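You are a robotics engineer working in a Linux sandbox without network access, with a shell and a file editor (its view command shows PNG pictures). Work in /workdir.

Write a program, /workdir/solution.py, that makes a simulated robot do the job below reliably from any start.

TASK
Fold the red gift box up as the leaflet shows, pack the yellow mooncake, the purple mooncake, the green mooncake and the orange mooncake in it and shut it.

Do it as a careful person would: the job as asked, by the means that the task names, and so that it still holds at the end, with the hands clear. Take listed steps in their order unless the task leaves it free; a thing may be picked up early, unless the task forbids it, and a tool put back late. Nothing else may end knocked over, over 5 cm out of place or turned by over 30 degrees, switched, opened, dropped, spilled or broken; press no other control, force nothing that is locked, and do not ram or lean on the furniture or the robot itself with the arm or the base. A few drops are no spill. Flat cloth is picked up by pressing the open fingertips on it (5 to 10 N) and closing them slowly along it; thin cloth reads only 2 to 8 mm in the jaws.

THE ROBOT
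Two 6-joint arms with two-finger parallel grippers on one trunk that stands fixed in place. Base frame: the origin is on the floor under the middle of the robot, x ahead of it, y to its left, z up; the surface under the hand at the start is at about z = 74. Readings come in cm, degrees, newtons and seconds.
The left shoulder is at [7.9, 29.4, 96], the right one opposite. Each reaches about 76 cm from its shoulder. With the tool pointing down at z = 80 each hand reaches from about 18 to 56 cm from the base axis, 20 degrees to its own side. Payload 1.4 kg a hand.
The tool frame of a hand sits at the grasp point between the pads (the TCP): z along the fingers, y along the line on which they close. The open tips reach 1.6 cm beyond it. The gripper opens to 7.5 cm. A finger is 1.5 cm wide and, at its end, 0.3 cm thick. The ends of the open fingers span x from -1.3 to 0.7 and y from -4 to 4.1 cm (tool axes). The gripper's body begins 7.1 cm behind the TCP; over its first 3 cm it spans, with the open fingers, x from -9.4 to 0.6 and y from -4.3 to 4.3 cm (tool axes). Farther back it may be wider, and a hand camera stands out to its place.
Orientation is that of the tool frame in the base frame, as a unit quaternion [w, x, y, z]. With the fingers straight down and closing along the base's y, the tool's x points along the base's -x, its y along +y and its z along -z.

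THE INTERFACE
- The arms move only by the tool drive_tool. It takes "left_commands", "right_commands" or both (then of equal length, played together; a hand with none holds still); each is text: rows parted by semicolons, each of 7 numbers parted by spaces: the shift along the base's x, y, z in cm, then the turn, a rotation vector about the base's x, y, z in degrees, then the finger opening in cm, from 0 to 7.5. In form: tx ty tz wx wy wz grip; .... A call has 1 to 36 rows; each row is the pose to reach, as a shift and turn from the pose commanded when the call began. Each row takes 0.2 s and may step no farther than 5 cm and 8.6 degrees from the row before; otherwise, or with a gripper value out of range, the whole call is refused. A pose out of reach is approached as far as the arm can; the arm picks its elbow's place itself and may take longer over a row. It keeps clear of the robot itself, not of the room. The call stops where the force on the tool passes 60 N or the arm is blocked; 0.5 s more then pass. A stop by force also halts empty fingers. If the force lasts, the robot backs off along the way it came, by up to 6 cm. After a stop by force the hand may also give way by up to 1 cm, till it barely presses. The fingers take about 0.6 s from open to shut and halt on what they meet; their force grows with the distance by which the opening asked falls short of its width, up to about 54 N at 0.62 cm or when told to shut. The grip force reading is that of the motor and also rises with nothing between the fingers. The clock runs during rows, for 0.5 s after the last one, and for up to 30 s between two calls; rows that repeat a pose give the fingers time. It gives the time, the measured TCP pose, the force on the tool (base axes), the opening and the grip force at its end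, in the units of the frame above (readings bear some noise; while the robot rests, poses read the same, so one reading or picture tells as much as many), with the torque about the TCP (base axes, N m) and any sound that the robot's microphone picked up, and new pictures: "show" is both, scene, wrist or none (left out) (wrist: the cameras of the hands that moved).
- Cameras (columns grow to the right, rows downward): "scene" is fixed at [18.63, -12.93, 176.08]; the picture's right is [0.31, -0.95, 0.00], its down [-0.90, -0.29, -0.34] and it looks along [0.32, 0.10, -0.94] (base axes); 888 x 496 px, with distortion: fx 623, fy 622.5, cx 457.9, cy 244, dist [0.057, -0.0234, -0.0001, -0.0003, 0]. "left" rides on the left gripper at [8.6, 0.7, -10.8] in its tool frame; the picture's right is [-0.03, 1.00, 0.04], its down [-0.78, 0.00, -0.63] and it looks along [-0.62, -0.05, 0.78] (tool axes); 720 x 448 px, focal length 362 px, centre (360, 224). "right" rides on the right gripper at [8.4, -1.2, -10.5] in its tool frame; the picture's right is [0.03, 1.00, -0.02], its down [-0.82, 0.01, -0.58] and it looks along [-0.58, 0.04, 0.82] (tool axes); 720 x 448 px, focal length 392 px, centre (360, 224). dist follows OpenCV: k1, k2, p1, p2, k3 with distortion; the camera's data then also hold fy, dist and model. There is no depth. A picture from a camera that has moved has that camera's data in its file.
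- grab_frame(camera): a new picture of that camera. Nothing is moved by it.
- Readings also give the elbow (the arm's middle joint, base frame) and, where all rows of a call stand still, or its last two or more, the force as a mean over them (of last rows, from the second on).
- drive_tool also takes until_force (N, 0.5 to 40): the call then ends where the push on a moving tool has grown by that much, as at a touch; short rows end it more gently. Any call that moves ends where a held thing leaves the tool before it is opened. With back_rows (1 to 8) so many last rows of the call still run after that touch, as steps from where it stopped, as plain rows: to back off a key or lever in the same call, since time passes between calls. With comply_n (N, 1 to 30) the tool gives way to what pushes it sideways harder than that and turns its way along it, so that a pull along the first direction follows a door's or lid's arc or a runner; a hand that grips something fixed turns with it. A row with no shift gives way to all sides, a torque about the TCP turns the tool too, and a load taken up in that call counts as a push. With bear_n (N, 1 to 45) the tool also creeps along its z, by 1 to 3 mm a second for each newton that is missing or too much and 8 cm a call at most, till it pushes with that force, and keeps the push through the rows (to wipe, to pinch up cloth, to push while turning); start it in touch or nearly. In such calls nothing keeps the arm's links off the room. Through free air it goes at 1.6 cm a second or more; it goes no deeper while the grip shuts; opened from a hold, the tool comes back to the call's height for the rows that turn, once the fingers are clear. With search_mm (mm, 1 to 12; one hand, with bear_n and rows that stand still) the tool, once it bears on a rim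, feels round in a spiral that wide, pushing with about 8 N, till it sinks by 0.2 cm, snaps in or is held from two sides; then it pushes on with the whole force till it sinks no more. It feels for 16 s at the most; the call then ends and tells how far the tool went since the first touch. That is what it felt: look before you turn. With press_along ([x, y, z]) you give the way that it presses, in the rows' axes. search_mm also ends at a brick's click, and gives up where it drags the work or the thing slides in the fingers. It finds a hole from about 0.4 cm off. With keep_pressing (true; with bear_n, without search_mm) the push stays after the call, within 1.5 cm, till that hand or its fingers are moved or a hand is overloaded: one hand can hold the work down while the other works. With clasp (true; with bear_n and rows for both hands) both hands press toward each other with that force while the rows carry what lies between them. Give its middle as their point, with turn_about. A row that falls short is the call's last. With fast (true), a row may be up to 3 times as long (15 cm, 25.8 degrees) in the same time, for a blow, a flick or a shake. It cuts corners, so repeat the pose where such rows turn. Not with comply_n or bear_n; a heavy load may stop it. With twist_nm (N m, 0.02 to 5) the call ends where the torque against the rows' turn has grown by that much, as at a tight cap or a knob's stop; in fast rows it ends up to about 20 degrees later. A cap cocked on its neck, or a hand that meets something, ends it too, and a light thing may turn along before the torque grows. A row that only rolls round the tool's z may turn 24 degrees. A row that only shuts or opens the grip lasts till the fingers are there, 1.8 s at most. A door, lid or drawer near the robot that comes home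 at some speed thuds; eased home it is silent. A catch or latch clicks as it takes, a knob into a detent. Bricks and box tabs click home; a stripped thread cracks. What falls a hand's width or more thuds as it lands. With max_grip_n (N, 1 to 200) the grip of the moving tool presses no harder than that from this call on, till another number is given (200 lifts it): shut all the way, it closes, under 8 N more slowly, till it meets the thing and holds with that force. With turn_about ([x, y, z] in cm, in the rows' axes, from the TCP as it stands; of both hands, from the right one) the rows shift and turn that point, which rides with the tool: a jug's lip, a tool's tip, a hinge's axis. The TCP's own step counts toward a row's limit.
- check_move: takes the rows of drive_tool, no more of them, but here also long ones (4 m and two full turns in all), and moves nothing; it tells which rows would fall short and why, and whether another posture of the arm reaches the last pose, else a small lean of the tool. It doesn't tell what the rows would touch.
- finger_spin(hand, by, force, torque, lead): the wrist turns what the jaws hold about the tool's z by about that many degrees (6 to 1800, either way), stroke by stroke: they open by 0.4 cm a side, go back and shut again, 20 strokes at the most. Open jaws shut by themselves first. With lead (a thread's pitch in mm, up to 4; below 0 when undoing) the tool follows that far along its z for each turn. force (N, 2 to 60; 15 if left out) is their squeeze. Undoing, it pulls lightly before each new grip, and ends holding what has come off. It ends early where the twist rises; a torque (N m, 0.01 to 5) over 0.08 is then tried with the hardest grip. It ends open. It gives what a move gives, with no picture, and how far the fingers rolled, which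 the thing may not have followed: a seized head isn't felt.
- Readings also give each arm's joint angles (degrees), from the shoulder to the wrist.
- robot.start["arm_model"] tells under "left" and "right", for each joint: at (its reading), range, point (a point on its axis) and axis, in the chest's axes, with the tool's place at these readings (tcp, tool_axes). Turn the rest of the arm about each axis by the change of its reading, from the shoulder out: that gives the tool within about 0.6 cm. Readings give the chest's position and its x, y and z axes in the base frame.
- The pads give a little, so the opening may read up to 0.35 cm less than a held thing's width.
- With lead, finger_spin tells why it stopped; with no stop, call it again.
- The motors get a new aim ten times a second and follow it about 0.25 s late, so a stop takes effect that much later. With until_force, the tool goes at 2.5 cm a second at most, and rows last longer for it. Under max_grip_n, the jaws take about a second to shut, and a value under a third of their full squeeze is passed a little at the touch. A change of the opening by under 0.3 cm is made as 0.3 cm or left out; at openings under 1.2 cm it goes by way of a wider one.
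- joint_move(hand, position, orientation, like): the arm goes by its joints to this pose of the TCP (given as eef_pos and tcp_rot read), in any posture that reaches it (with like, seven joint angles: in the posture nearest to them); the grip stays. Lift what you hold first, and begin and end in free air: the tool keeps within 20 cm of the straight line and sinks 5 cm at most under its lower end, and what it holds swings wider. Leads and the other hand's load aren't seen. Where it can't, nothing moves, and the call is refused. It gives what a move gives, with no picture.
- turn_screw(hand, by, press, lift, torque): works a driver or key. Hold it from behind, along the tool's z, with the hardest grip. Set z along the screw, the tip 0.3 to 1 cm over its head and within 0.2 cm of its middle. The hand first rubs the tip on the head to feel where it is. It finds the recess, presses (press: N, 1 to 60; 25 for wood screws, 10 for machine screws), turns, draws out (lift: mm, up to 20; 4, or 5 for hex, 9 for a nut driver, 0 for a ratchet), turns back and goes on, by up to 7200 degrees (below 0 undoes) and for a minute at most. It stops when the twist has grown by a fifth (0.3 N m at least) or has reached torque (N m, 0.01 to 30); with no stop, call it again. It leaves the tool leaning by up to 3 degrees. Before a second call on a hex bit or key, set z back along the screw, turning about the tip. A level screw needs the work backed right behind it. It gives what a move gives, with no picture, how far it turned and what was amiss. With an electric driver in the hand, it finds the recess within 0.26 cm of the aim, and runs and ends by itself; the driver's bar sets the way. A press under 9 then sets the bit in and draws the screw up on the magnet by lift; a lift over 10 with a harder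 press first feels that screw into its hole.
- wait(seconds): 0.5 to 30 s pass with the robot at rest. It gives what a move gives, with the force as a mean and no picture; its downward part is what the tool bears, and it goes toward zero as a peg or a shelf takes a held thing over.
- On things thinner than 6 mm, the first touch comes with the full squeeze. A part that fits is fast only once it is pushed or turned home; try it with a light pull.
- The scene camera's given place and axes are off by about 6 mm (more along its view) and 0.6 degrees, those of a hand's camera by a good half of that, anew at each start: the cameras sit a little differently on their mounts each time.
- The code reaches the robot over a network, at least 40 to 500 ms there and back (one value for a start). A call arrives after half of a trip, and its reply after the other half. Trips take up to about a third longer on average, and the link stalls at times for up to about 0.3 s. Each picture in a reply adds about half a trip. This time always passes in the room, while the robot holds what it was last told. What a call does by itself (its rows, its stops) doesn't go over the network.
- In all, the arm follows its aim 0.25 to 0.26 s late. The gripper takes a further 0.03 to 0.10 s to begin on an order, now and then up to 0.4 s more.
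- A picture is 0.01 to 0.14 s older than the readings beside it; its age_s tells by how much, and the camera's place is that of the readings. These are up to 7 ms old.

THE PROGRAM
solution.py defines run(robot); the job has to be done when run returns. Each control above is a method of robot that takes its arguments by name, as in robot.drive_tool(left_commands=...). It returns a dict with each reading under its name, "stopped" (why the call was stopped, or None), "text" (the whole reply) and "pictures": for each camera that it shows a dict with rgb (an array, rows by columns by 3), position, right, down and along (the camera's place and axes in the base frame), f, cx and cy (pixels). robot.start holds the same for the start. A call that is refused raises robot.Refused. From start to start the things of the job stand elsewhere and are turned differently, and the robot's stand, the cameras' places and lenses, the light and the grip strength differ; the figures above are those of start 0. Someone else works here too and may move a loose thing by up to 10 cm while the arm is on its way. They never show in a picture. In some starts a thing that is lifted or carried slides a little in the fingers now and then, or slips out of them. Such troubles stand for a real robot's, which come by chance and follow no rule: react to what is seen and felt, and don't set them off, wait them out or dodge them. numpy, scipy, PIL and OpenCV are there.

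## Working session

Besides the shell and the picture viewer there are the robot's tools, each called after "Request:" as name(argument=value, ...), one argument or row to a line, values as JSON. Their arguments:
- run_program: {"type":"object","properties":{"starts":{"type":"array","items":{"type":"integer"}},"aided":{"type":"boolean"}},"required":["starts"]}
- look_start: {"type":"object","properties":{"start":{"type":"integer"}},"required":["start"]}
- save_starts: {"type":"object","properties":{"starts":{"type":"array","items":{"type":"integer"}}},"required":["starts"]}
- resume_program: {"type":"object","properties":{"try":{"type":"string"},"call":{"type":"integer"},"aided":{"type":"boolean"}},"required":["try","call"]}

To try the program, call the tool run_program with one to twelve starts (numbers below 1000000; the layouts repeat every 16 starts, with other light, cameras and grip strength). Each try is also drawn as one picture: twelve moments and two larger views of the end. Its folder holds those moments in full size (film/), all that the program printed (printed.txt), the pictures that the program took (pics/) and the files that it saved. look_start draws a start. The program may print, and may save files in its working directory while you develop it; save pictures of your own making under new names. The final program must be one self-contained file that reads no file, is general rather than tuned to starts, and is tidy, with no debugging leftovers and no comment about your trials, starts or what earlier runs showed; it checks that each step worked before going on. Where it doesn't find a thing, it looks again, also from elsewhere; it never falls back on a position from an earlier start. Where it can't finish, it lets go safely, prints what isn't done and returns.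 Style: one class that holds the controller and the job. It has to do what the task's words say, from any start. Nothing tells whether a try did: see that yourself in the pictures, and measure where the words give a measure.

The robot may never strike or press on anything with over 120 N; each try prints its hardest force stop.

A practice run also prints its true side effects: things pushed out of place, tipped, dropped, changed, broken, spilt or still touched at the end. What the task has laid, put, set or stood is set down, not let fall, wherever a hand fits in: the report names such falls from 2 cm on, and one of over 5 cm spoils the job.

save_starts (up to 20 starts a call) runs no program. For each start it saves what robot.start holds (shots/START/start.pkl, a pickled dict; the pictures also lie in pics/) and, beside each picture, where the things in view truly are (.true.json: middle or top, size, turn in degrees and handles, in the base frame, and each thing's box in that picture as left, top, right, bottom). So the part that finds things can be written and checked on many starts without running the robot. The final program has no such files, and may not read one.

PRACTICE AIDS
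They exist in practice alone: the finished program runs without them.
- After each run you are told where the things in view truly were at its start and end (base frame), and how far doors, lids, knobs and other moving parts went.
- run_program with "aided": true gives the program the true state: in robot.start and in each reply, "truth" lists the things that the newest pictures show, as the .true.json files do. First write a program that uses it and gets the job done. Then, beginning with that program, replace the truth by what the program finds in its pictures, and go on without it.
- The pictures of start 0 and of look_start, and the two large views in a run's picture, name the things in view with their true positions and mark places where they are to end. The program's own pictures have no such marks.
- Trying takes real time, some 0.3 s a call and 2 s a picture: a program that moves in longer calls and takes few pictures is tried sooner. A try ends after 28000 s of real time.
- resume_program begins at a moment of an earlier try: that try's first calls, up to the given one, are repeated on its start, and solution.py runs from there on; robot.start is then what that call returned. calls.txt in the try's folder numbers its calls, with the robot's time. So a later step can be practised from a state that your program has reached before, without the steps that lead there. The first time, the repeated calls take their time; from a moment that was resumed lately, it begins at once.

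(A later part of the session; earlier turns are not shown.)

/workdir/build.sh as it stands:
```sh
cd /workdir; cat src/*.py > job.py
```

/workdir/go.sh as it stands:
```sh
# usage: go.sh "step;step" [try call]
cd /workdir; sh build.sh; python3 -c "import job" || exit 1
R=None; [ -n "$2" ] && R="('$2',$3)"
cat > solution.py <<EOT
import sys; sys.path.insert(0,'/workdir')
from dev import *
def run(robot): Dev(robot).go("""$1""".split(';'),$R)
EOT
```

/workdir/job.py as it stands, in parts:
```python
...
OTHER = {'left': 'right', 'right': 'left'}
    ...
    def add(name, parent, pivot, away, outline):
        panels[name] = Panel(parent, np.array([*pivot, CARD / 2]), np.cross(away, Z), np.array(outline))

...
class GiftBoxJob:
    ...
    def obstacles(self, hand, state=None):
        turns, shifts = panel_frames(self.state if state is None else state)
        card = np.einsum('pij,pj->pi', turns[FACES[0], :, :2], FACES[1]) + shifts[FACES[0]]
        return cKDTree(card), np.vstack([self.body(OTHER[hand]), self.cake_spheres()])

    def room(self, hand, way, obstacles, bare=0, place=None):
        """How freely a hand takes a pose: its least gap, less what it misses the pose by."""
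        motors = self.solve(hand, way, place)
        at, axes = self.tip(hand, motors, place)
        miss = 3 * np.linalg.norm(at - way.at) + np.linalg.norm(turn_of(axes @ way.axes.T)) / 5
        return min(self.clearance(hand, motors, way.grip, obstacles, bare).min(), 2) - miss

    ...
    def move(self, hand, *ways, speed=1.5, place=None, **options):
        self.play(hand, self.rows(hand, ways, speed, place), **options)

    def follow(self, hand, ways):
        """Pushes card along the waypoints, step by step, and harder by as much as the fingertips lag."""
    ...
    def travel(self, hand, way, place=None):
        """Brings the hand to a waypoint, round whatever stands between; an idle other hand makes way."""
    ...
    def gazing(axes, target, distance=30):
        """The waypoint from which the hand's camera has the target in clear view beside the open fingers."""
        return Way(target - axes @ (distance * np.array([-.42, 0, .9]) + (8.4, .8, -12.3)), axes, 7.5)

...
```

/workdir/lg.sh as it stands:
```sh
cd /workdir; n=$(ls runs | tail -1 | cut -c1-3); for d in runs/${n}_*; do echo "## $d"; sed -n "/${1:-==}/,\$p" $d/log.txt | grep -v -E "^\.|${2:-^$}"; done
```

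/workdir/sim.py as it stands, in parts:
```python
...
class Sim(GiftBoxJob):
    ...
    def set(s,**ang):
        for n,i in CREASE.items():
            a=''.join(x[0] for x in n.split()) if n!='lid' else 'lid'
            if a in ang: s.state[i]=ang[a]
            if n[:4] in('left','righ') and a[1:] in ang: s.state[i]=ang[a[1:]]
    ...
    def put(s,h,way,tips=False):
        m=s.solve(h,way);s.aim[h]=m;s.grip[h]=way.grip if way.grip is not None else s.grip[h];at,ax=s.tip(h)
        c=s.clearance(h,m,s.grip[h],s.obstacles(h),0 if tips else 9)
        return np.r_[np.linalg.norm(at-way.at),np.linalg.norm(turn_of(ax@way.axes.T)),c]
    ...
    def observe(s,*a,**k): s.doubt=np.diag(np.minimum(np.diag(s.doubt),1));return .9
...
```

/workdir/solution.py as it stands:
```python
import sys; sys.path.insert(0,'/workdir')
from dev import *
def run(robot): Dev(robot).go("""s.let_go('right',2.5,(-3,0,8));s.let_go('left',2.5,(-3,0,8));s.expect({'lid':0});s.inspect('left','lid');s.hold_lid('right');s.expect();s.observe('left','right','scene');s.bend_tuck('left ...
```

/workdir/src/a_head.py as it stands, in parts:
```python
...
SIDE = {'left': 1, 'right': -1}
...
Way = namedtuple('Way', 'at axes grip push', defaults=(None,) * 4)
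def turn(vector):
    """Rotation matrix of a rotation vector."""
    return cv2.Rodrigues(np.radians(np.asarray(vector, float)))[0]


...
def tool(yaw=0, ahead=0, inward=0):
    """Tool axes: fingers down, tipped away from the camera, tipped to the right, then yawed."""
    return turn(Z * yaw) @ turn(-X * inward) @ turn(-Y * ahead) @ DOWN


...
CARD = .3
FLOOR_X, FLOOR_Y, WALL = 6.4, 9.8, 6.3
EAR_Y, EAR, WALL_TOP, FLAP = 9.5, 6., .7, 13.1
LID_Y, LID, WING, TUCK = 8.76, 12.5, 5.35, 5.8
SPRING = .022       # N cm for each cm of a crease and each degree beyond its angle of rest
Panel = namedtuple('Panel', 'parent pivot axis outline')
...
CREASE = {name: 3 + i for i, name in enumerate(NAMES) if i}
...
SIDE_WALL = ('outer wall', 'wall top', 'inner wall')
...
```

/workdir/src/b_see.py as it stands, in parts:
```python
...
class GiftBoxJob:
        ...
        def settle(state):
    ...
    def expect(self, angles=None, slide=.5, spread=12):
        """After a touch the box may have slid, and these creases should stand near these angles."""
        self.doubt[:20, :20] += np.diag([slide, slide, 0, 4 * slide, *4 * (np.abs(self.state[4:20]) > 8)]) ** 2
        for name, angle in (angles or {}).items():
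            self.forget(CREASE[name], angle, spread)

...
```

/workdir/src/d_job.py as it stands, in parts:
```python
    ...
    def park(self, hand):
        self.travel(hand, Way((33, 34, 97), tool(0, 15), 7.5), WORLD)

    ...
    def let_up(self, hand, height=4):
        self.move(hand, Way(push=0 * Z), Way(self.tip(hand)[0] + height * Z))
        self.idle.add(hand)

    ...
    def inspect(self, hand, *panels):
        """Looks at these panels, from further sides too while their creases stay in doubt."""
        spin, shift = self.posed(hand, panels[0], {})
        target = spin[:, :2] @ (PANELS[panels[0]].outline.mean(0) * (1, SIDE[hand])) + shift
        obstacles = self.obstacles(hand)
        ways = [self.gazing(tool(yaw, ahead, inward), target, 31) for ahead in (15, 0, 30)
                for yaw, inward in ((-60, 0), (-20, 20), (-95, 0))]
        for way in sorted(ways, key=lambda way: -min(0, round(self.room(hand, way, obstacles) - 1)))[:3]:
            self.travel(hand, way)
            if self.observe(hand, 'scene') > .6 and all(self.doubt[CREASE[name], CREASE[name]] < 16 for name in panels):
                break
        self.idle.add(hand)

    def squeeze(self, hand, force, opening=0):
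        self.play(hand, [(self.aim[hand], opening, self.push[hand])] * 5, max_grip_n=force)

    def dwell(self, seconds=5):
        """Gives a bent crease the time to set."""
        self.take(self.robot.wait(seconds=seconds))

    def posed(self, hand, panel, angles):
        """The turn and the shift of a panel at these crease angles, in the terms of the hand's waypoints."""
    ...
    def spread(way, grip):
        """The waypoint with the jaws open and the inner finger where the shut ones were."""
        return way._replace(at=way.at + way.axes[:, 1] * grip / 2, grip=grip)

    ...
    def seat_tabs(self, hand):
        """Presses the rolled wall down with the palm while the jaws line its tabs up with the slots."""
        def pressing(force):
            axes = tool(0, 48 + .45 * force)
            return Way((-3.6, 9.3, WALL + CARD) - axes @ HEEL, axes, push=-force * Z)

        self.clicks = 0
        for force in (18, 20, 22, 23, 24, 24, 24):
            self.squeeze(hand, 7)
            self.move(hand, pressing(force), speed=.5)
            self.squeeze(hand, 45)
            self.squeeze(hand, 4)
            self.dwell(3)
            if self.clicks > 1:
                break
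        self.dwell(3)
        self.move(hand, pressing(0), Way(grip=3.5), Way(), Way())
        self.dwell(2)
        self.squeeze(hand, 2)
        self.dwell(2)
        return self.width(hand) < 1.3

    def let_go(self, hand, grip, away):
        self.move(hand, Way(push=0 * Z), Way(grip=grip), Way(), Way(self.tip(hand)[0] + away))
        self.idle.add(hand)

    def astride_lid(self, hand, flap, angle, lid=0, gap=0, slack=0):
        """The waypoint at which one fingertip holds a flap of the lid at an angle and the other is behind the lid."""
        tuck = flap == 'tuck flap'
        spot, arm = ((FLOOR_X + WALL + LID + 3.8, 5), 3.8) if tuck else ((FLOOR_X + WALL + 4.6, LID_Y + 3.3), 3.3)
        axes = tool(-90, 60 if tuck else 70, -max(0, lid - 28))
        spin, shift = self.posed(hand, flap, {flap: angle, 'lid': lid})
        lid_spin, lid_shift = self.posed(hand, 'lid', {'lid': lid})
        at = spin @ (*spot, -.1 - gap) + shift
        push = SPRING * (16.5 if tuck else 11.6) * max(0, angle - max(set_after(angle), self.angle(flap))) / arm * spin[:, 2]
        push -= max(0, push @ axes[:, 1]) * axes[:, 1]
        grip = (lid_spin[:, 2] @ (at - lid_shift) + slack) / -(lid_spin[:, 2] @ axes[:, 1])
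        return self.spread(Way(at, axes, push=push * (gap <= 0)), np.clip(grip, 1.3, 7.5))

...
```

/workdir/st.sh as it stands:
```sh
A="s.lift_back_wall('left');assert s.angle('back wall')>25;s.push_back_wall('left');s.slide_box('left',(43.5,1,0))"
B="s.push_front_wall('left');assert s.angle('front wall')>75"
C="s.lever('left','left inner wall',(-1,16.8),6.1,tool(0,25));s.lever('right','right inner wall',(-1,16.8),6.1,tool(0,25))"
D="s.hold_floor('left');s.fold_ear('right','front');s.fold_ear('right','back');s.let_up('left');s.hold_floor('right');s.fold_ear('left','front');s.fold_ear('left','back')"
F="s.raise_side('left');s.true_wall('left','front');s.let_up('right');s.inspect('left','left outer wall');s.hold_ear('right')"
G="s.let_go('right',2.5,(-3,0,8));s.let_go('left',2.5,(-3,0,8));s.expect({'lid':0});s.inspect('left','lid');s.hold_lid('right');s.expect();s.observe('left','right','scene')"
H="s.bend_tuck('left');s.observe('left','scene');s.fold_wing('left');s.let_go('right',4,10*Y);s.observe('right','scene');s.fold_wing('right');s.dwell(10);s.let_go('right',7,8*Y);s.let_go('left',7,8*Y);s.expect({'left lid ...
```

```bash
cd /workdir && python3 - <<'E'
s=open('src/d_job.py').read()
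i=s.index("    def astride_lid(")
s=s[:i]+'''    def hold_wall(self, hand):
        """Pins the finished tray by its side wall, in front of the wing."""
        way = Way(np.array([-3, EAR_Y, 3.9]), tool(0, 33), 3)
        self.travel(hand, way._replace(at=way.at + (-1, 0, 5)))
        self.move(hand, way, speed=1)
        self.settle(hand)
        self.squeeze(hand, 50)
        self.move(hand, Way(push=-20 * Z))

    def bend_tuck(self, hand):
        """Pinches the tuck by its side edge and turns it over."""
        def pinching(angle, grip=0):
            spin, shift = self.posed(hand, 'tuck flap', {'tuck flap': angle})
            return Way(spin @ (RIDGE + 2.2, 6.2, CARD / 2) + shift, spin @ turn(Y * 90) @ tool(-90, 68), grip)

        start = self.angle('tuck flap')
        first = pinching(start, 4)
        self.travel(hand, first._replace(at=first.at + 6 * Y))
        self.move(hand, first, speed=1)
        self.settle(hand)
        self.squeeze(hand, 50)
        self.move(hand, *map(pinching, np.linspace(start, 122, 9)), speed=.7)
        self.dwell()
        self.move(hand, *map(pinching, (105, 90, 75)))
        self.let_go(hand, 3, 7 * Y)
        self.expect({'tuck flap': 68, 'lid': 0})
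        self.inspect(hand, 'tuck flap', 'lid')

    def fold_wing(self, hand):
        """Turns a wing round onto the lid and presses it flat there, so that it springs back only to upright."""
        wing = hand + ' lid wing'
        spin, shift = self.posed(hand, 'lid', {})
        crease = spin @ (FLOOR_X + WALL + 5, LID_Y, 0) + shift

        def sweeping(before, beside, grip, push=(0, 0)):
            return self.spread(Way(crease + (-before, beside, 0), tool(-90, 71), push=-np.array([*push, 0])), grip)

        first = sweeping(-2, 3, 1.3) if self.angle(wing) < 60 else sweeping(3, 5, 5)
        self.travel(hand, first._replace(at=first.at + 5 * Y))
        self.move(hand, first)
        if self.angle(wing) < 60:
            self.follow(hand, [sweeping(before, 3 - before / 5, before + 1.5, (1.5 + before / 4, before / 1.5))
                               for before in (1, 2, 2.8, 3.4)])
        self.follow(hand, [sweeping(3.7, 1.2, 5.2, (1.2, 3.2)), sweeping(3.7, 0, 5.2, (.3, 3.6)),
                           sweeping(3.5, -1.3, 4.6, (0, 3.6)), sweeping(2.7, -2.4, 3, (0, 3))])
        self.move(hand, sweeping(1.2, -3.1, 1.3, (0, 1.5)), speed=.6, max_grip_n=15)
        self.squeeze(hand, 50)
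        self.dwell(15)
        self.move(hand, sweeping(3, -2.5, 4), sweeping(3.7, 0, 5), sweeping(3.7, 6, 5))
        self.expect({wing: 100})
        self.inspect(hand, wing)

    def shut_lid(self, hand):
        """Pinches the ridge of lid and tuck and brings it down so that the tuck slips in behind the front wall."""
        def ridge(tuck, lid, gap=0, slack=0):
            axes = tool(-90, 55, -max(0, lid - 28))
            spin, shift = self.posed(hand, 'tuck flap', {'tuck flap': tuck, 'lid': lid})
            lid_spin, lid_shift = self.posed(hand, 'lid', {'lid': lid})
            at = spin @ (RIDGE + 3.6, 4, -.1 - gap) + shift
            grip = (lid_spin[:, 2] @ (at - lid_shift) + slack) / -(lid_spin[:, 2] @ axes[:, 1])
            push = (tuck - start) / 12 * (1 - lid / 120) * -Z
            return self.spread(Way(at, axes, push=push), grip)

        start, lid = self.angle('tuck flap'), self.angle('lid')
        first = ridge(start, lid, 1.5, 1.5)
        self.travel(hand, first._replace(at=first.at + 8 * Y))
        self.move(hand, first)
        self.settle(hand)
        for tuck in np.linspace(start, 115, 5):
            self.move(hand, ridge(tuck, lid, 0, np.interp(tuck, (100, 115), (1.5, 0))), speed=.5)
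        for angle in np.linspace(lid, 70, 8)[1:]:
            self.move(hand, ridge(115, angle), speed=.6)
'''
s=s.replace("for ahead in (15, 0, 30)\n","for ahead in (15, 0, 30, 45)\n")
open('src/d_job.py','w').write(s)
s=open('src/a_head.py').read()
s=s.replace("SPRING = .022","RIDGE = FLOOR_X + WALL + LID\nSPRING = .022")
open('src/a_head.py','w').write(s)
s=open('src/b_see.py').read()
s=s.replace("""        self.doubt[:20, :20] += np.diag([slide, slide, 0, 4 * slide, *4 * (np.abs(self.state[4:20]) > 8)]) ** 2
""","""        stirred = [4 * (abs(self.angle(name)) > 8 and name not in self.locked) for name in CREASE]
        self.doubt[:20, :20] += np.diag([slide, slide, 0, 4 * slide, *stirred]) ** 2
""")
s=s.replace("        self.clicks = 0\n","        self.clicks = 0\n        self.locked = set()\n")
open('src/b_see.py','w').write(s)
s=open('dev.py').read()
s+='''    def lock(s):
        a={f'{h} {n}':v for h in SIDE for n,v in zip(SIDE_WALL+('front ear','back ear'),(89.6,87,93,89.6,89.6))};a['front wall']=89.5
        s.locked=set(a);s.expect(a,spread=.5)
'''
open('dev.py','w').write(s)
E
cat > t9.py <<'E'
from sim import *
for pl in ((45.2,1.5,74,-9),(42,0,74,0)):
    s=Sim(pl,bw=89,fw=90,fe=90,be=90,llw=15,ow=90,wt=90,iw=90);s.watch='tuck|front wall'
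    s.hold_wall('right');s.watch='lid';s.bend_tuck('left');s.watch='tuck|front wall|top';s.fold_wing('left');s.let_go('right',3,(-1,0,5));s.watch='lid|tuck';s.hold_wall('left');s.watch='';s.fold_wing('right');s.let_go('left',3,(-1,0,5));s.shut_lid('left');print(pl,*s.warn,sep='\n')
E
sh build.sh; python3 t9.py
```

```text
(45.2, 1.5, 74, -9)
hold_wall r  fw:0.7
hold_wall>squeeze r  fw:0.7
hold_wall r  fw:0.7
bend_tuck l  miss 0.0cm 10deg llw:1.2
bend_tuck>inspect>travel l  miss 4.2cm 44deg
fold_wing>travel l  miss 0.0cm 7deg
fold_wing>follow l  tf:0.5
fold_wing l  tf:0.4
fold_wing>squeeze l  tf:0.0
fold_wing l  tf:0.5
fold_wing>inspect>travel l  miss 4.7cm 50deg
let_go r  fw:0.7 rwt:-0.6
hold_wall l  llw:0.2
hold_wall>squeeze l  llw:0.1
hold_wall l  llw:0.1
fold_wing>inspect>travel r  miss 6.9cm 53deg
(42, 0, 74, 0)
hold_wall r  fw:0.7
hold_wall>squeeze r  fw:0.7
hold_wall r  fw:0.7
bend_tuck l  miss 0.1cm 16deg
bend_tuck l  miss 0.0cm 7deg
bend_tuck>inspect>travel l  miss 4.2cm 53deg
fold_wing>follow l  tf:0.5
fold_wing l  tf:0.4
fold_wing>squeeze l  tf:0.0
fold_wing l  tf:0.5
fold_wing>inspect>travel l  miss 0.0cm 9deg
let_go r  fw:0.7 rwt:-0.6
hold_wall l  llw:0.2
hold_wall>squeeze l  llw:0.1
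hold_wall l  llw:0.1
fold_wing>inspect>travel r  miss 0.0cm 9deg
```

```bash
cd /workdir && cat > t10.py <<'E'
from sim import *
s=Sim((44,0,74,0),bw=89,fw=90,fe=90,be=90,lw=100,ow=90,wt=90,iw=90,tf=65)
for tg in ((4,0,20),(4,0,14),(4,8,13)):
  print(tg)
  for ah in (15,30,45,55):
    print(ah,[ (yaw,inw,round(s.room('left',s.gazing(tool(yaw,ah,inw),np.array(tg),31),s.obstacles('left')),1)) for yaw,inw in ((-60,0),(-20,20),(-95,0),(-40,0),(-80,0))])
E
python3 t10.py
```

```text
(4, 0, 20)
15 [(-60, 0, np.float64(-17.1)), (-20, 20, np.float64(1.3)), (-95, 0, np.float64(-12.0)), (-40, 0, np.float64(-18.1)), (-80, 0, np.float64(-16.3))]
30 [(-60, 0, np.float64(2.0)), (-20, 20, np.float64(2.0)), (-95, 0, np.float64(-0.1)), (-40, 0, np.float64(2.0)), (-80, 0, np.float64(1.8))]
45 [(-60, 0, np.float64(2.0)), (-20, 20, np.float64(2.0)), (-95, 0, np.float64(1.3)), (-40, 0, np.float64(2.0)), (-80, 0, np.float64(2.0))]
55 [(-60, 0, np.float64(2.0)), (-20, 20, np.float64(2.0)), (-95, 0, np.float64(1.8)), (-40, 0, np.float64(2.0)), (-80, 0, np.float64(2.0))]
(4, 0, 14)
15 [(-60, 0, np.float64(1.7)), (-20, 20, np.float64(2.0)), (-95, 0, np.float64(-15.5)), (-40, 0, np.float64(2.0)), (-80, 0, np.float64(0.8))]
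30 [(-60, 0, np.float64(2.0)), (-20, 20, np.float64(2.0)), (-95, 0, np.float64(1.6)), (-40, 0, np.float64(2.0)), (-80, 0, np.float64(2.0))]
45 [(-60, 0, np.float64(2.0)), (-20, 20, np.float64(2.0)), (-95, 0, np.float64(2.0)), (-40, 0, np.float64(2.0)), (-80, 0, np.float64(2.0))]
55 [(-60, 0, np.float64(2.0)), (-20, 20, np.float64(2.0)), (-95, 0, np.float64(2.0)), (-40, 0, np.float64(2.0)), (-80, 0, np.float64(2.0))]
(4, 8, 13)
15 [(-60, 0, np.float64(2.0)), (-20, 20, np.float64(2.0)), (-95, 0, np.float64(0.6)), (-40, 0, np.float64(2.0)), (-80, 0, np.float64(1.6))]
30 [(-60, 0, np.float64(2.0)), (-20, 20, np.float64(2.0)), (-95, 0, np.float64(1.6)), (-40, 0, np.float64(2.0)), (-80, 0, np.float64(2.0))]
45 [(-60, 0, np.float64(2.0)), (-20, 20, np.float64(2.0)), (-95, 0, np.float64(1.9)), (-40, 0, np.float64(2.0)), (-80, 0, np.float64(2.0))]
55 [(-60, 0, np.float64(2.0)), (-20, 20, np.float64(2.0)), (-95, 0, np.float64(1.7)), (-40, 0, np.float64(2.0)), (-80, 0, np.float64(2.0))]
```

```bash
cd /workdir && cat > t10.py <<'E'
from sim import *
for pl in ((45.2,1.5,74,-9),(42,0,74,0),(45,0,74,9)):
  s=Sim(pl,bw=89,fw=90,fe=90,be=90,ow=90,wt=90,iw=90)
  print(pl)
  for ah in (50,58,68,76,84):
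    o=[]
    for a in (0,20,40,80,122):
        spin,shift=s.posed('left','tuck flap',{'tuck flap':a})
        r=s.put('left',Way(spin @ (RIDGE + 2.2, 6.2, CARD / 2) + shift, spin @ turn(Y * 90) @ tool(-90, ah), 0))
        o.append('%.0f:%s'%(r[1],s.aim['left'][2:].round().astype(int)))
    print(ah,*o)
E
python3 t10.py
```

```text
(45.2, 1.5, 74, -9)
50 2:[-65  -3 -50 -80] 0:[-14 -44 -48 -82] 0:[ 16 -80 -45 -82] 0:[  48 -156  -42  -88] 21:[  43 -176  -54 -115]
58 1:[-63  -3 -58 -83] 0:[-13 -45 -57 -84] 0:[ 15 -81 -55 -85] 0:[  45 -154  -54  -89] 16:[  39 -176  -63 -115]
68 0:[-60  -3 -68 -88] 0:[-14 -45 -68 -88] 0:[ 12 -79 -68 -88] 0:[  39 -151  -67  -90] 10:[  32 -176  -72 -115]
76 0:[-56  -3 -76 -93] 0:[-17 -41 -76 -94] 0:[  7 -75 -77 -94] 0:[  33 -147  -77  -91] 6:[  27 -176  -79 -115]
84 1:[-52  -3 -84 -98] 0:[ -28  -20  -84 -112] 0:[  -5  -53  -85 -112] 0:[  26 -136  -86  -98] 3:[  22 -176  -86 -112]
(42, 0, 74, 0)
50 0:[-21 -32 -48 -65] 0:[  9 -63 -41 -66] 0:[ 32 -93 -34 -70] 0:[  60 -164  -24  -85] 25:[  57 -176  -37 -115]
58 0:[-14 -40 -56 -65] 0:[ 12 -70 -50 -66] 0:[ 33 -98 -45 -70] 0:[  58 -164  -37  -85] 21:[  54 -176  -48 -115]
68 0:[ -6 -52 -66 -62] 0:[ 16 -79 -61 -65] 0:[  34 -106  -57  -70] 0:[  54 -164  -52  -85] 16:[  49 -176  -61 -115]
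76 0:[  2 -66 -73 -55] 0:[ 20 -90 -70 -60] 0:[  34 -114  -67  -67] 0:[  50 -164  -64  -85] 11:[  44 -176  -70 -115]
84 0:[ 13 -97 -80 -36] 0:[  24 -113  -78  -47] 0:[  34 -129  -76  -58] 0:[  44 -164  -74  -83] 7:[  39 -176  -78 -115]
(45, 0, 74, 9)
50 0:[-17 -42 -45 -55] 0:[ 10 -70 -35 -57] 0:[ 32 -97 -26 -63] 0:[  57 -163  -12  -83] 25:[  56 -176  -23 -115]
58 0:[ -8 -53 -52 -53] 0:[ 15 -79 -44 -56] 0:[  34 -104  -36  -63] 0:[  56 -165  -25  -83] 21:[  54 -176  -35 -115]
68 0:[  3 -70 -61 -47] 0:[ 21 -92 -55 -53] 0:[  36 -114  -49  -61] 0:[  54 -166  -41  -83] 16:[  50 -176  -49 -115]
76 0:[ 11 -89 -68 -37] 0:[  25 -106  -63  -47] 0:[  37 -125  -58  -58] 0:[  50 -166  -53  -83] 12:[  46 -176  -59 -115]
84 0:[  20 -119  -73  -19] 0:[  29 -128  -70  -35] 0:[  37 -140  -67  -50] 0:[  46 -167  -64  -81] 8:[  41 -176  -68 -115]
```

```bash
cd /workdir && sed -i 's/tool(-90, 68), grip)/tool(-90, 72), grip)/; s/np.linspace(start, 122, 9)/np.linspace(start, 112, 9)/; s/map(pinching, (105, 90, 75))/map(pinching, (95, 80, 68))/' src/d_job.py && cat >> st.sh <<'E'
G="s.lock();s.let_go('right',2.5,(-3,0,8));s.let_go('left',2.5,(-3,0,8));s.expect({'lid':0});s.inspect('left','lid');s.hold_wall('right');s.expect();s.inspect('left','lid')"
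H="s.bend_tuck('left');s.fold_wing('left');s.let_go('right',3,(-1,0,5));s.hold_wall('left');s.expect();s.inspect('right','lid');s.fold_wing('right');s.let_go('left',3,(-1,0,5))"
E
. ./st.sh; sh go.sh "$G;$H;s.inspect('right','lid');s.shut_lid('left');s.view('right')" 066_start0 340
```

```text
(no output)
```

Request:
resume_program(
  try="066_start0",
  call=340,
  aided=true,
)

```text
start 0: the program ran to its end; ended at 868 s after 102 calls; force stops 0; side effects: none; picture: runs/068_start0/film.png
truly, at the start (base frame, cm): red gift box middle [41.1, 4.8, 74.2], turned -88.0 degrees; yellow mooncake middle [48.2, 31.4, 75.2], turned -49.0 degrees; red gift box inside top [41.5, 4.8, 74.3], turned -88.0 degrees; purple mooncake middle [59.1, -26.0, 75.2], turned -62.0 degrees; green mooncake middle [50.6, 41.9, 75.2], turned 158.0 degrees; orange mooncake middle [30.7, -20.9, 75.2], turned 83.0 degrees; red gift box right front ear middle [32.0, -7.8, 74.2], turned to -0.0 degrees (shut 90.0, open 0.0); red gift box front wall middle [31.6, 4.5, 74.2], turned to 0.0 degrees (shut 90.0, open 0.0); red gift box left front ear middle [31.3, 16.9, 74.2], turned to -0.0 degrees (shut 90.0, open 0.0); red gift box left wall top middle [40.6, 21.3, 74.2], turned to 0.0 degrees (shut 90.0, open 0.0); red gift box left outer wall middle [40.7, 17.8, 74.2], turned to 0.0 degrees (shut 90.0, open 0.0); red gift box left inner wall middle [40.5, 24.7, 74.2], turned to 0.0 degrees (shut 90.0, open 0.0); red gift box right outer wall middle [41.5, -8.2, 74.2], turned to 0.0 degrees (shut 90.0, open 0.0); red gift box right wall top middle [41.6, -11.7, 74.2], turned to 0.0 degrees (shut 90.0, open 0.0); red gift box right inner wall middle [41.7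, -15.1, 74.2], turned to 0.0 degrees (shut 90.0, open 0.0); red gift box left back ear middle [50.1, 17.4, 74.2], turned to 0.0 degrees (shut 90.0, open 0.0)
truly, at the end (base frame, cm): red gift box middle [29.9, -1.1, 74.2], turned -41.0 degrees; yellow mooncake middle [48.2, 31.4, 75.2], turned -49.0 degrees; red gift box inside top [30.2, -0.8, 74.3], turned -41.0 degrees; purple mooncake middle [58.6, -20.9, 75.2], turned -62.0 degrees; green mooncake middle [50.6, 41.9, 75.2], turned 158.0 degrees; orange mooncake middle [30.7, -20.9, 75.2], turned 83.0 degrees; red gift box back wall middle [34.0, 3.8, 77.4], turned to 91.2 degrees (shut 90.0, open 0.0); red gift box lid middle [33.6, 3.2, 86.7], turned to 4.3 degrees (shut 90.0, open 0.0); red gift box right lid wing middle [38.3, -3.8, 86.6], turned to 103.2 degrees (shut 90.0, open 0.0); red gift box right wall top middle [37.2, -7.2, 80.5], turned to 87.1 degrees (shut 90.0, open 0.0); red gift box right inner wall middle [36.9, -7.0, 77.4], turned to 92.2 degrees (shut 90.0, open 0.0); red gift box right outer wall middle [37.4, -7.5, 77.4], turned to 89.6 degrees (shut 90.0, open 0.0); red gift box tuck flap middle [31.5, 0.8, 93.9], turned to 64.1 degrees (shut 90.0, open 0.0); red gift box left lid wing middle [24.7, 9.5, 86.7], turned to 25.0 degrees (shut 90.0, open 0.0); red gift box left wall top middle [22.7, 5.1, 80.5], turned to 83.5 degrees (shut 90.0, open 0.0); red gift box left inner wall middle [23.0, 4.9, 77.5], turned to 95.8 degrees (shut 90.0, open 0.0)
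truly, parts that move: red gift box right front ear turns from 90 (shut) to 0 (open) degrees: -0 at the start, -0 to 90 on the way, 89.6 at the end; red gift box front wall turns from 90 (shut) to 0 (open) degrees: 0 at the start, 0 to 89.5 on the way, 89.5 at the end; red gift box left front ear turns from 90 (shut) to 0 (open) degrees: -0 at the start, -0 to 90 on the way, 89.6 at the end; red gift box left wall top turns from 90 (shut) to 0 (open) degrees: 0 at the start, 0 to 86.1 on the way, 83.5 at the end; red gift box left outer wall turns from 90 (shut) to 0 (open) degrees: 0 at the start, 0 to 90.4 on the way, 89.6 at the end; red gift box left inner wall turns from 90 (shut) to 0 (open) degrees: 0 at the start, 0 to 95.8 on the way, 95.8 at the end; red gift box right outer wall turns from 90 (shut) to 0 (open) degrees: 0 at the start, 0 to 90.4 on the way, 89.6 at the end; red gift box right wall top turns from 90 (shut) to 0 (open) degrees: 0 at the start, 0 to 88.5 on the way, 87.1 at the end
```

```bash
cd /workdir && sh lg.sh == "settle" | cut -c1-200 | sed -E 's/(fw|lfe|lbe|low|lwt|liw|rfe|rbe|row|rwt|riw)=[0-9]+ //g'
```

```text
## runs/068_start0
== s.lock() from call 340 t 671.4
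== s.let_go('right',2.5,(-3,0,8)) from call 340 t 671.4
 341 let_go r 0.1,9.4,9.3 e -0.2,0.2,-0.2 w2.5   
== s.let_go('left',2.5,(-3,0,8)) from call 341 t 674.0
 342 let_go l 0.6,9.6,10.6 e 0.3,-0.2,0.7 w2.5   lwt=85
== s.expect({'lid':0}) from call 342 t 676.6
== s.inspect('left','lid') from call 342 t 676.6
 343 travel l -0.5,6.7,25.4 e -0.7,0.0,-0.6 w7.5   LIM34 
 345 OBS ls 0.85 -0.1,-0.6,-0.0,-0.2 bw=88 llw=6 0.2s
== s.hold_wall('right') from call 345 t 682.0
 347 hold_wall r -3.1,9.6,3.7 e -0.1,0.1,-0.2 w3.0   
 352 squeeze r -2.9,9.5,4.0 e 0.1,-0.0,0.1 w0.9   
 353 hold_wall r -3.4,9.7,3.6 e -0.4,0.2,-0.3 w0.9   
== s.expect() from call 353 t 692.7
== s.inspect('left','lid') from call 353 t 692.7
 354 travel l -0.4,6.6,25.6 e -0.5,-0.1,-0.5 w7.5   LIM4 
 356 OBS ls 0.86 -0.1,-0.5,-0.0,-0.3 bw=88 llw=5 0.0s
== s.bend_tuck('left') from call 356 t 693.6
 357 travel l 6.1,12.5,20.9 e -0.4,0.3,-0.3 w4.0   LIM4 
 358 bend_tuck l 6.3,5.9,21.2 e -0.2,-0.3,0.0 w4.0   
 363 squeeze l 6.5,6.2,21.3 e 0.0,-0.0,0.1 w0.2   
 364 bend_tuck l 4.7,5.7,18.3 e 0.2,-0.5,0.2 w0.3   LIM4 box(45.7 1.5 74.4 -8 t1) bw=89 tf=111
 366 bend_tuck l 4.2,5.8,20.0 e -0.2,-0.4,0.3 w0.2   LIM4 tf=69
 367 let_go l 4.8,13.1,20.4 e 0.5,0.3,0.4 w3.0   tf=65
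 368 travel l -2.9,9.7,31.6 e -0.0,-0.1,-0.1 w7.5   LIM4 
 370 OBS ls 0.88 -0.2,-0.6,-0.0,0.0 bw=88 tf=64 llw=6 0.2s
== s.fold_wing('left') from call 370 t 725.3
 371 travel l 9.2,16.7,11.8 e -0.2,-0.0,0.3 w1.4   LIM4 
 372 fold_wing l 9.2,11.4,11.6 e -0.2,-0.3,0.2 w1.4   LIM4 
 373 follow l 6.7,11.1,11.4 e -0.3,-0.5,-0.0 w2.5 F1.9  llw=17
 374 follow l 6.5,11.1,11.4 e -0.0,-0.3,-0.0 w3.5 F1.6  llw=23
 375 follow l 6.3,11.0,11.5 e 0.2,-0.2,0.0 w4.2 F1.8  box(45.4 1.6 74.2 -7 t0) llw=27
 376 follow l 6.1,10.9,11.5 e 0.3,-0.1,0.0 w4.9 F2.2  llw=32
 377 follow l 6.0,10.3,11.6 e 0.3,0.4,0.2 w5.2 F3.4  llw=47
 378 follow l 6.5,9.3,11.9 e 0.9,0.5,0.5 w5.2 F4.4  llw=53 lid=11
 379 follow l 7.0,7.1,12.9 e 1.4,-0.4,1.4 w4.6 F5.6  llw=25 lid=13
 380 follow l 6.6,5.9,12.8 e 1.1,-0.4,1.3 w3.0 F4.2  lid=11
 381 fold_wing l 6.8,5.1,12.3 e 0.6,-0.5,0.9 w1.5   bw=91 lid=7
 382 squeeze l 6.6,5.0,12.3 e 0.4,-0.6,0.9 w0.0   llw=29 lid=4
 384 fold_wing l 5.3,14.9,11.7 e -0.3,0.2,0.3 w5.0   LIM4 box(44.9 1.7 74.2 -5 t0) llw=25
 387 OBS ls 0.82 -0.0,-0.5,-0.0,-0.1 bw=91 tf=64 llw=116?(25) 0.2s
 390 OBS ls 0.88 -0.0,-0.5,-0.0,-0.2 bw=91 lid=3 tf=63 llw=25 0.2s
== s.let_go('right',3,(-1,0,5)) from call 390 t 767.3
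 391 let_go r -4.3,9.3,8.7 e 0.2,-0.4,0.1 w3.0   rwt=87
== s.hold_wall('left') from call 391 t 771.5
 392 travel l -4.2,9.6,8.5 e -0.2,0.1,-0.4 w3.0   LIM34 
 393 hold_wall l -3.2,9.5,3.7 e -0.2,0.0,-0.2 w3.0   
 398 squeeze l -3.0,9.5,3.9 e 0.0,0.0,0.0 w0.9   
 399 hold_wall l -3.7,9.6,3.4 e -0.7,0.1,-0.5 w0.9   
== s.expect() from call 399 t 786.4
== s.inspect('right','lid') from call 399 t 786.4
 400 travel r 0.7,7.3,25.9 e -0.4,0.3,-0.6 w7.5   LIM34 
 402 OBS rs 0.81 -0.1,-0.8,-0.0,-0.2 bw=90 lid=3 tf=63 llw=25 0.0s
== s.fold_wing('right') from call 402 t 792.5
 403 travel r 8.8,16.9,11.2 e -0.1,0.2,-0.2 w1.3   LIM34 
 404 fold_wing r 8.5,11.6,11.4 e -0.4,-0.2,-0.1 w1.3   
 405 follow r 6.7,11.6,11.4 e 0.2,-0.0,-0.1 w2.5 F1.9  rlw=12
 406 follow r 6.5,11.4,11.4 e 0.5,0.1,-0.1 w3.5 F2.7  rlw=18
 407 follow r 5.9,11.2,11.2 e 0.3,-0.0,-0.2 w4.2 F3.8  rlw=31
 408 follow r 5.2,10.8,11.4 e -0.1,-0.3,-0.1 w4.9 F4.4  rlw=48
 409 follow r 5.0,9.7,11.6 e -0.1,-0.2,0.2 w5.2 F3.4  rlw=71
 410 follow r 4.7,8.3,11.8 e -0.5,-0.5,0.4 w5.2 F3.1  rlw=94 lid=2
 411 follow r 4.7,7.2,11.9 e -0.4,-0.3,0.4 w4.6 F1.8  rlw=110 lid=0
 412 follow r 5.2,6.6,11.9 e 0.2,0.3,0.5 w3.0 F1.0  rlw=124
 413 fold_wing r 6.1,5.6,11.7 e 0.4,-0.1,0.3 w1.3   rlw=160
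 414 squeeze r 6.3,5.5,11.7 e 0.6,-0.1,0.3 w0.6   rlw=172
 416 fold_wing r 5.4,14.8,11.7 e 0.4,0.0,0.2 w5.0   rlw=104
 417 travel r -1.1,15.0,25.1 e 0.2,-0.4,0.4 w7.5   box(45.2 1.7 74.2 -5 t0)
 419 OBS rs 0.86 0.2,-0.7,-0.0,-0.2 bw=89 tf=62 llw=26 rlw=106 0.1s
== s.let_go('left',3,(-1,0,5)) from call 419 t 835.3
 420 let_go l -4.7,9.7,8.8 e 0.4,0.0,0.5 w3.0   
== s.inspect('right','lid') from call 420 t 839.5
 421 travel r 1.6,6.8,26.5 e 0.1,-0.2,-0.0 w7.5   LIM4 
 423 OBS rs 0.81 0.2,-0.7,-0.0,-0.1 bw=89 tf=62 llw=26 lwt=87(84) rlw=105 0.0s
== s.shut_lid('left') from call 423 t 841.2
 424 travel l 5.8,12.0,21.8 e 0.2,-0.0,-0.3 w4.0   LIM4 
 425 shut_lid l 5.3,3.8,22.2 e -0.2,-0.2,0.1 w4.0   
 430 shut_lid l 5.5,4.0,21.0 e 0.2,-0.0,0.3 w4.7   
 431 shut_lid l 5.4,4.0,20.1 e 0.3,-0.0,0.2 w5.0   lid=7
 432 shut_lid l 5.3,4.0,19.5 e 0.3,-0.0,0.4 w5.3   lid=10
 433 shut_lid l 5.1,3.8,19.1 e 0.1,-0.2,0.8 w5.0   lid=13
 434 shut_lid l 4.5,3.8,18.9 e 0.0,-0.2,1.4 w3.5   
 435 shut_lid l 2.0,4.3,15.6 e -0.7,0.3,-1.1 w3.5   box(39.1 1.6 74.2 15 t0) lid=4
 436 shut_lid l 0.5,4.2,14.1 e -0.7,0.2,-1.5 w3.8   
 437 shut_lid l -0.8,4.5,12.9 e -0.7,0.5,-1.5 w3.8   box(38.5 1.6 74.2 16 t0) lid=6
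 438 shut_lid l -2.3,4.5,11.8 e -0.9,0.5,-1.4 w3.8   box(36.7 1.7 74.2 22 t0) lid=8
 439 shut_lid l -3.0,4.4,10.9 e -0.5,0.4,-1.0 w3.8   box(34.6 1.2 74.2 29 t0)
 440 shut_lid l -4.2,4.3,9.3 e -1.0,0.3,-1.0 w3.8   box(29.9 -1.1 74.2 49 t0) lid=4
 441 shut_lid l -4.8,4.5,6.7 e -1.1,0.5,-1.9 w3.8   
== s.view('right') from call 441 t 867.7
```

```bash
cd /workdir && python3 - <<'E'
s=open('src/d_job.py').read()
i=s.index("    def bend_tuck(")
s=s[:i]+'''    def twist(self, hand, flap):
        """Pinches a flap of the upright lid and turns it over."""
        spot, ahead = ((RIDGE + 2.2, 6.2), 72) if flap == 'tuck flap' else ((FLOOR_X + WALL + 4.8, LID_Y + 2.8), 66)

        def pinching(angle, grip=0, away=0):
            spin, shift = self.posed(hand, flap, {flap: angle})
            return Way(spin @ (np.array([*spot, CARD / 2]) + away * Y) + shift, spin @ turn(Y * 90) @ tool(-90, ahead), grip)

        start = self.angle(flap)
        self.travel(hand, pinching(start, 4, 6))
        self.move(hand, pinching(start, 4), speed=1)
        self.settle(hand)
        self.squeeze(hand, 50)
        self.move(hand, *map(pinching, np.linspace(start, 116, 9)), speed=.7)
        self.dwell()
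        self.move(hand, *map(pinching, (100, 85, 70)), Way(grip=3), Way(), pinching(68, 3, 6))
        self.expect({flap: 68})

    def fold_wing(self, hand):
        """Turns a wing round onto the lid and presses it flat there, so that it springs back only to upright."""
        wing = hand + ' lid wing'
        if self.angle(wing) < 60:
            self.twist(hand, wing)
        spin, shift = self.posed(hand, 'lid', {})
        crease = spin @ (FLOOR_X + WALL + 4.8, LID_Y, 0) + shift

        def sweeping(before, beside, grip, push=(0, 0)):
            return self.spread(Way(crease + (-before, beside, 0), tool(-90, 71), push=-np.array([*push, 0])), grip)

        self.travel(hand, sweeping(3.7, 6, 5.2))
        self.move(hand, sweeping(3.7, 3, 5.2))
        self.follow(hand, [sweeping(3.7, 1, 5.2, (.8, 2.5)), sweeping(3.7, 0, 5.2, (.2, 3)),
                           sweeping(3.5, -1.3, 4.6, (0, 3)), sweeping(2.7, -2.4, 3, (0, 3))])
        self.move(hand, sweeping(1.2, -3.1, 1.3, (0, 1.5)), speed=.6, max_grip_n=15)
        self.squeeze(hand, 50)
        self.dwell(10)
        self.move(hand, sweeping(3, -2.5, 4), sweeping(3.7, 0, 5), sweeping(3.7, 6, 5))
        self.expect({wing: 100})
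        self.inspect(hand, wing)

    def shut_lid(self, hand):
        """One hand rides the ridge of lid and tuck down while the other steers the tuck in behind the front wall."""
        helper, tuck = OTHER[hand], self.angle('tuck flap')

        def riding(lid, force=0, gap=0):
            spin, shift = self.posed(hand, 'lid', {'lid': lid})
            slope = lid + self.angle('back wall') - 90
            fore, aft = np.tan(np.radians(np.minimum([slope + tuck - 90, 90 - slope], 80)))
            behind = np.clip(4.5 * fore / (fore + aft), .8, 2.4)
            drop = min((4.5 - behind) * fore, behind * aft)
            return Way(spin @ (RIDGE, 4.5, 0) + shift + (behind - 2.25, 0, gap + .3 - drop),
                       tool(-90, np.interp(lid, (0, 50, 90), (55, 38, 30))), 4.5, force * spin[:, 2])

        def steering(x, force=0):
            return Way(np.array([x, 4, WALL + .9]), tool(-90, 36, -19), 0, force * X)

        start = self.angle('lid')
        self.travel(hand, riding(start, 0, 3))
        self.move(hand, riding(start, 0, 1))
        self.move(hand, *(riding(lid, 1) for lid in np.linspace(start, 53, 8)), speed=.6)
        self.travel(helper, steering(-13))
        self.expect({'lid': 53}, spread=5)
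        self.observe(hand, helper, 'scene')
        self.move(hand, riding(53, 3))
        self.follow(helper, (steering(x, force) for x, force in ((-10, .5), (-8.5, 3.5), (-7.5, 4), (-6.5, 4), (-5.6, 4), (-5.5, 4))))
        self.follow(hand, (riding(lid, 3.5) for lid in (58, 64, 70, 76)))
        self.move(helper, steering(-11))
        self.follow(hand, (riding(lid, 3.5) for lid in (82, 88)))
        self.move(hand, riding(92, 20))
        self.dwell(10)
        self.let_up(hand)
        self.idle.add(helper)
        self.expect({'lid': 89, 'tuck flap': 91})
        self.inspect(hand, 'lid')
'''
open('src/d_job.py','w').write(s)
E
cat > t9.py <<'E'
from sim import *
Sim.inspect=lambda s,h,*a: s.park(h)
for pl in ((45.2,1.5,74,-9),(42,0,74,0)):
    s=Sim(pl,bw=89,fw=90,fe=90,be=90,llw=15,ow=90,wt=90,iw=90)
    s.hold_wall('right');s.twist('left','tuck flap');s.watch='tuck|front wall|top';s.fold_wing('left');s.watch='';s.let_go('right',3,(-1,0,5));s.hold_wall('left');s.fold_wing('right');s.let_go('left',3,(-1,0,5));s.shut_lid('right');print(pl,*s.warn,sep='\n')
E
sh build.sh; python3 t9.py
```

```text
(45.2, 1.5, 74, -9)
twist>travel l  miss 0.0cm 5deg
twist l  miss 0.0cm 6deg
fold_wing>twist l arm:-2.6 tf:-0.7
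fold_wing>twist l arm:-0.7 tf:-0.7
fold_wing>follow l  tf:0.6
fold_wing l  tf:0.5
fold_wing>squeeze l  tf:0.2
fold_wing l  tf:0.6
fold_wing>twist r arm:-4.3
fold_wing>twist r arm:-2.0
(42, 0, 74, 0)
twist l  miss 0.0cm 10deg
fold_wing>twist l arm:-4.4 tf:-0.7
fold_wing>twist l arm:-2.1 tf:-0.7
fold_wing>follow l  tf:0.6
fold_wing l  tf:0.5
fold_wing>squeeze l  tf:0.2
fold_wing l  tf:0.6
fold_wing>twist r arm:-4.4
fold_wing>twist r arm:-2.1
```

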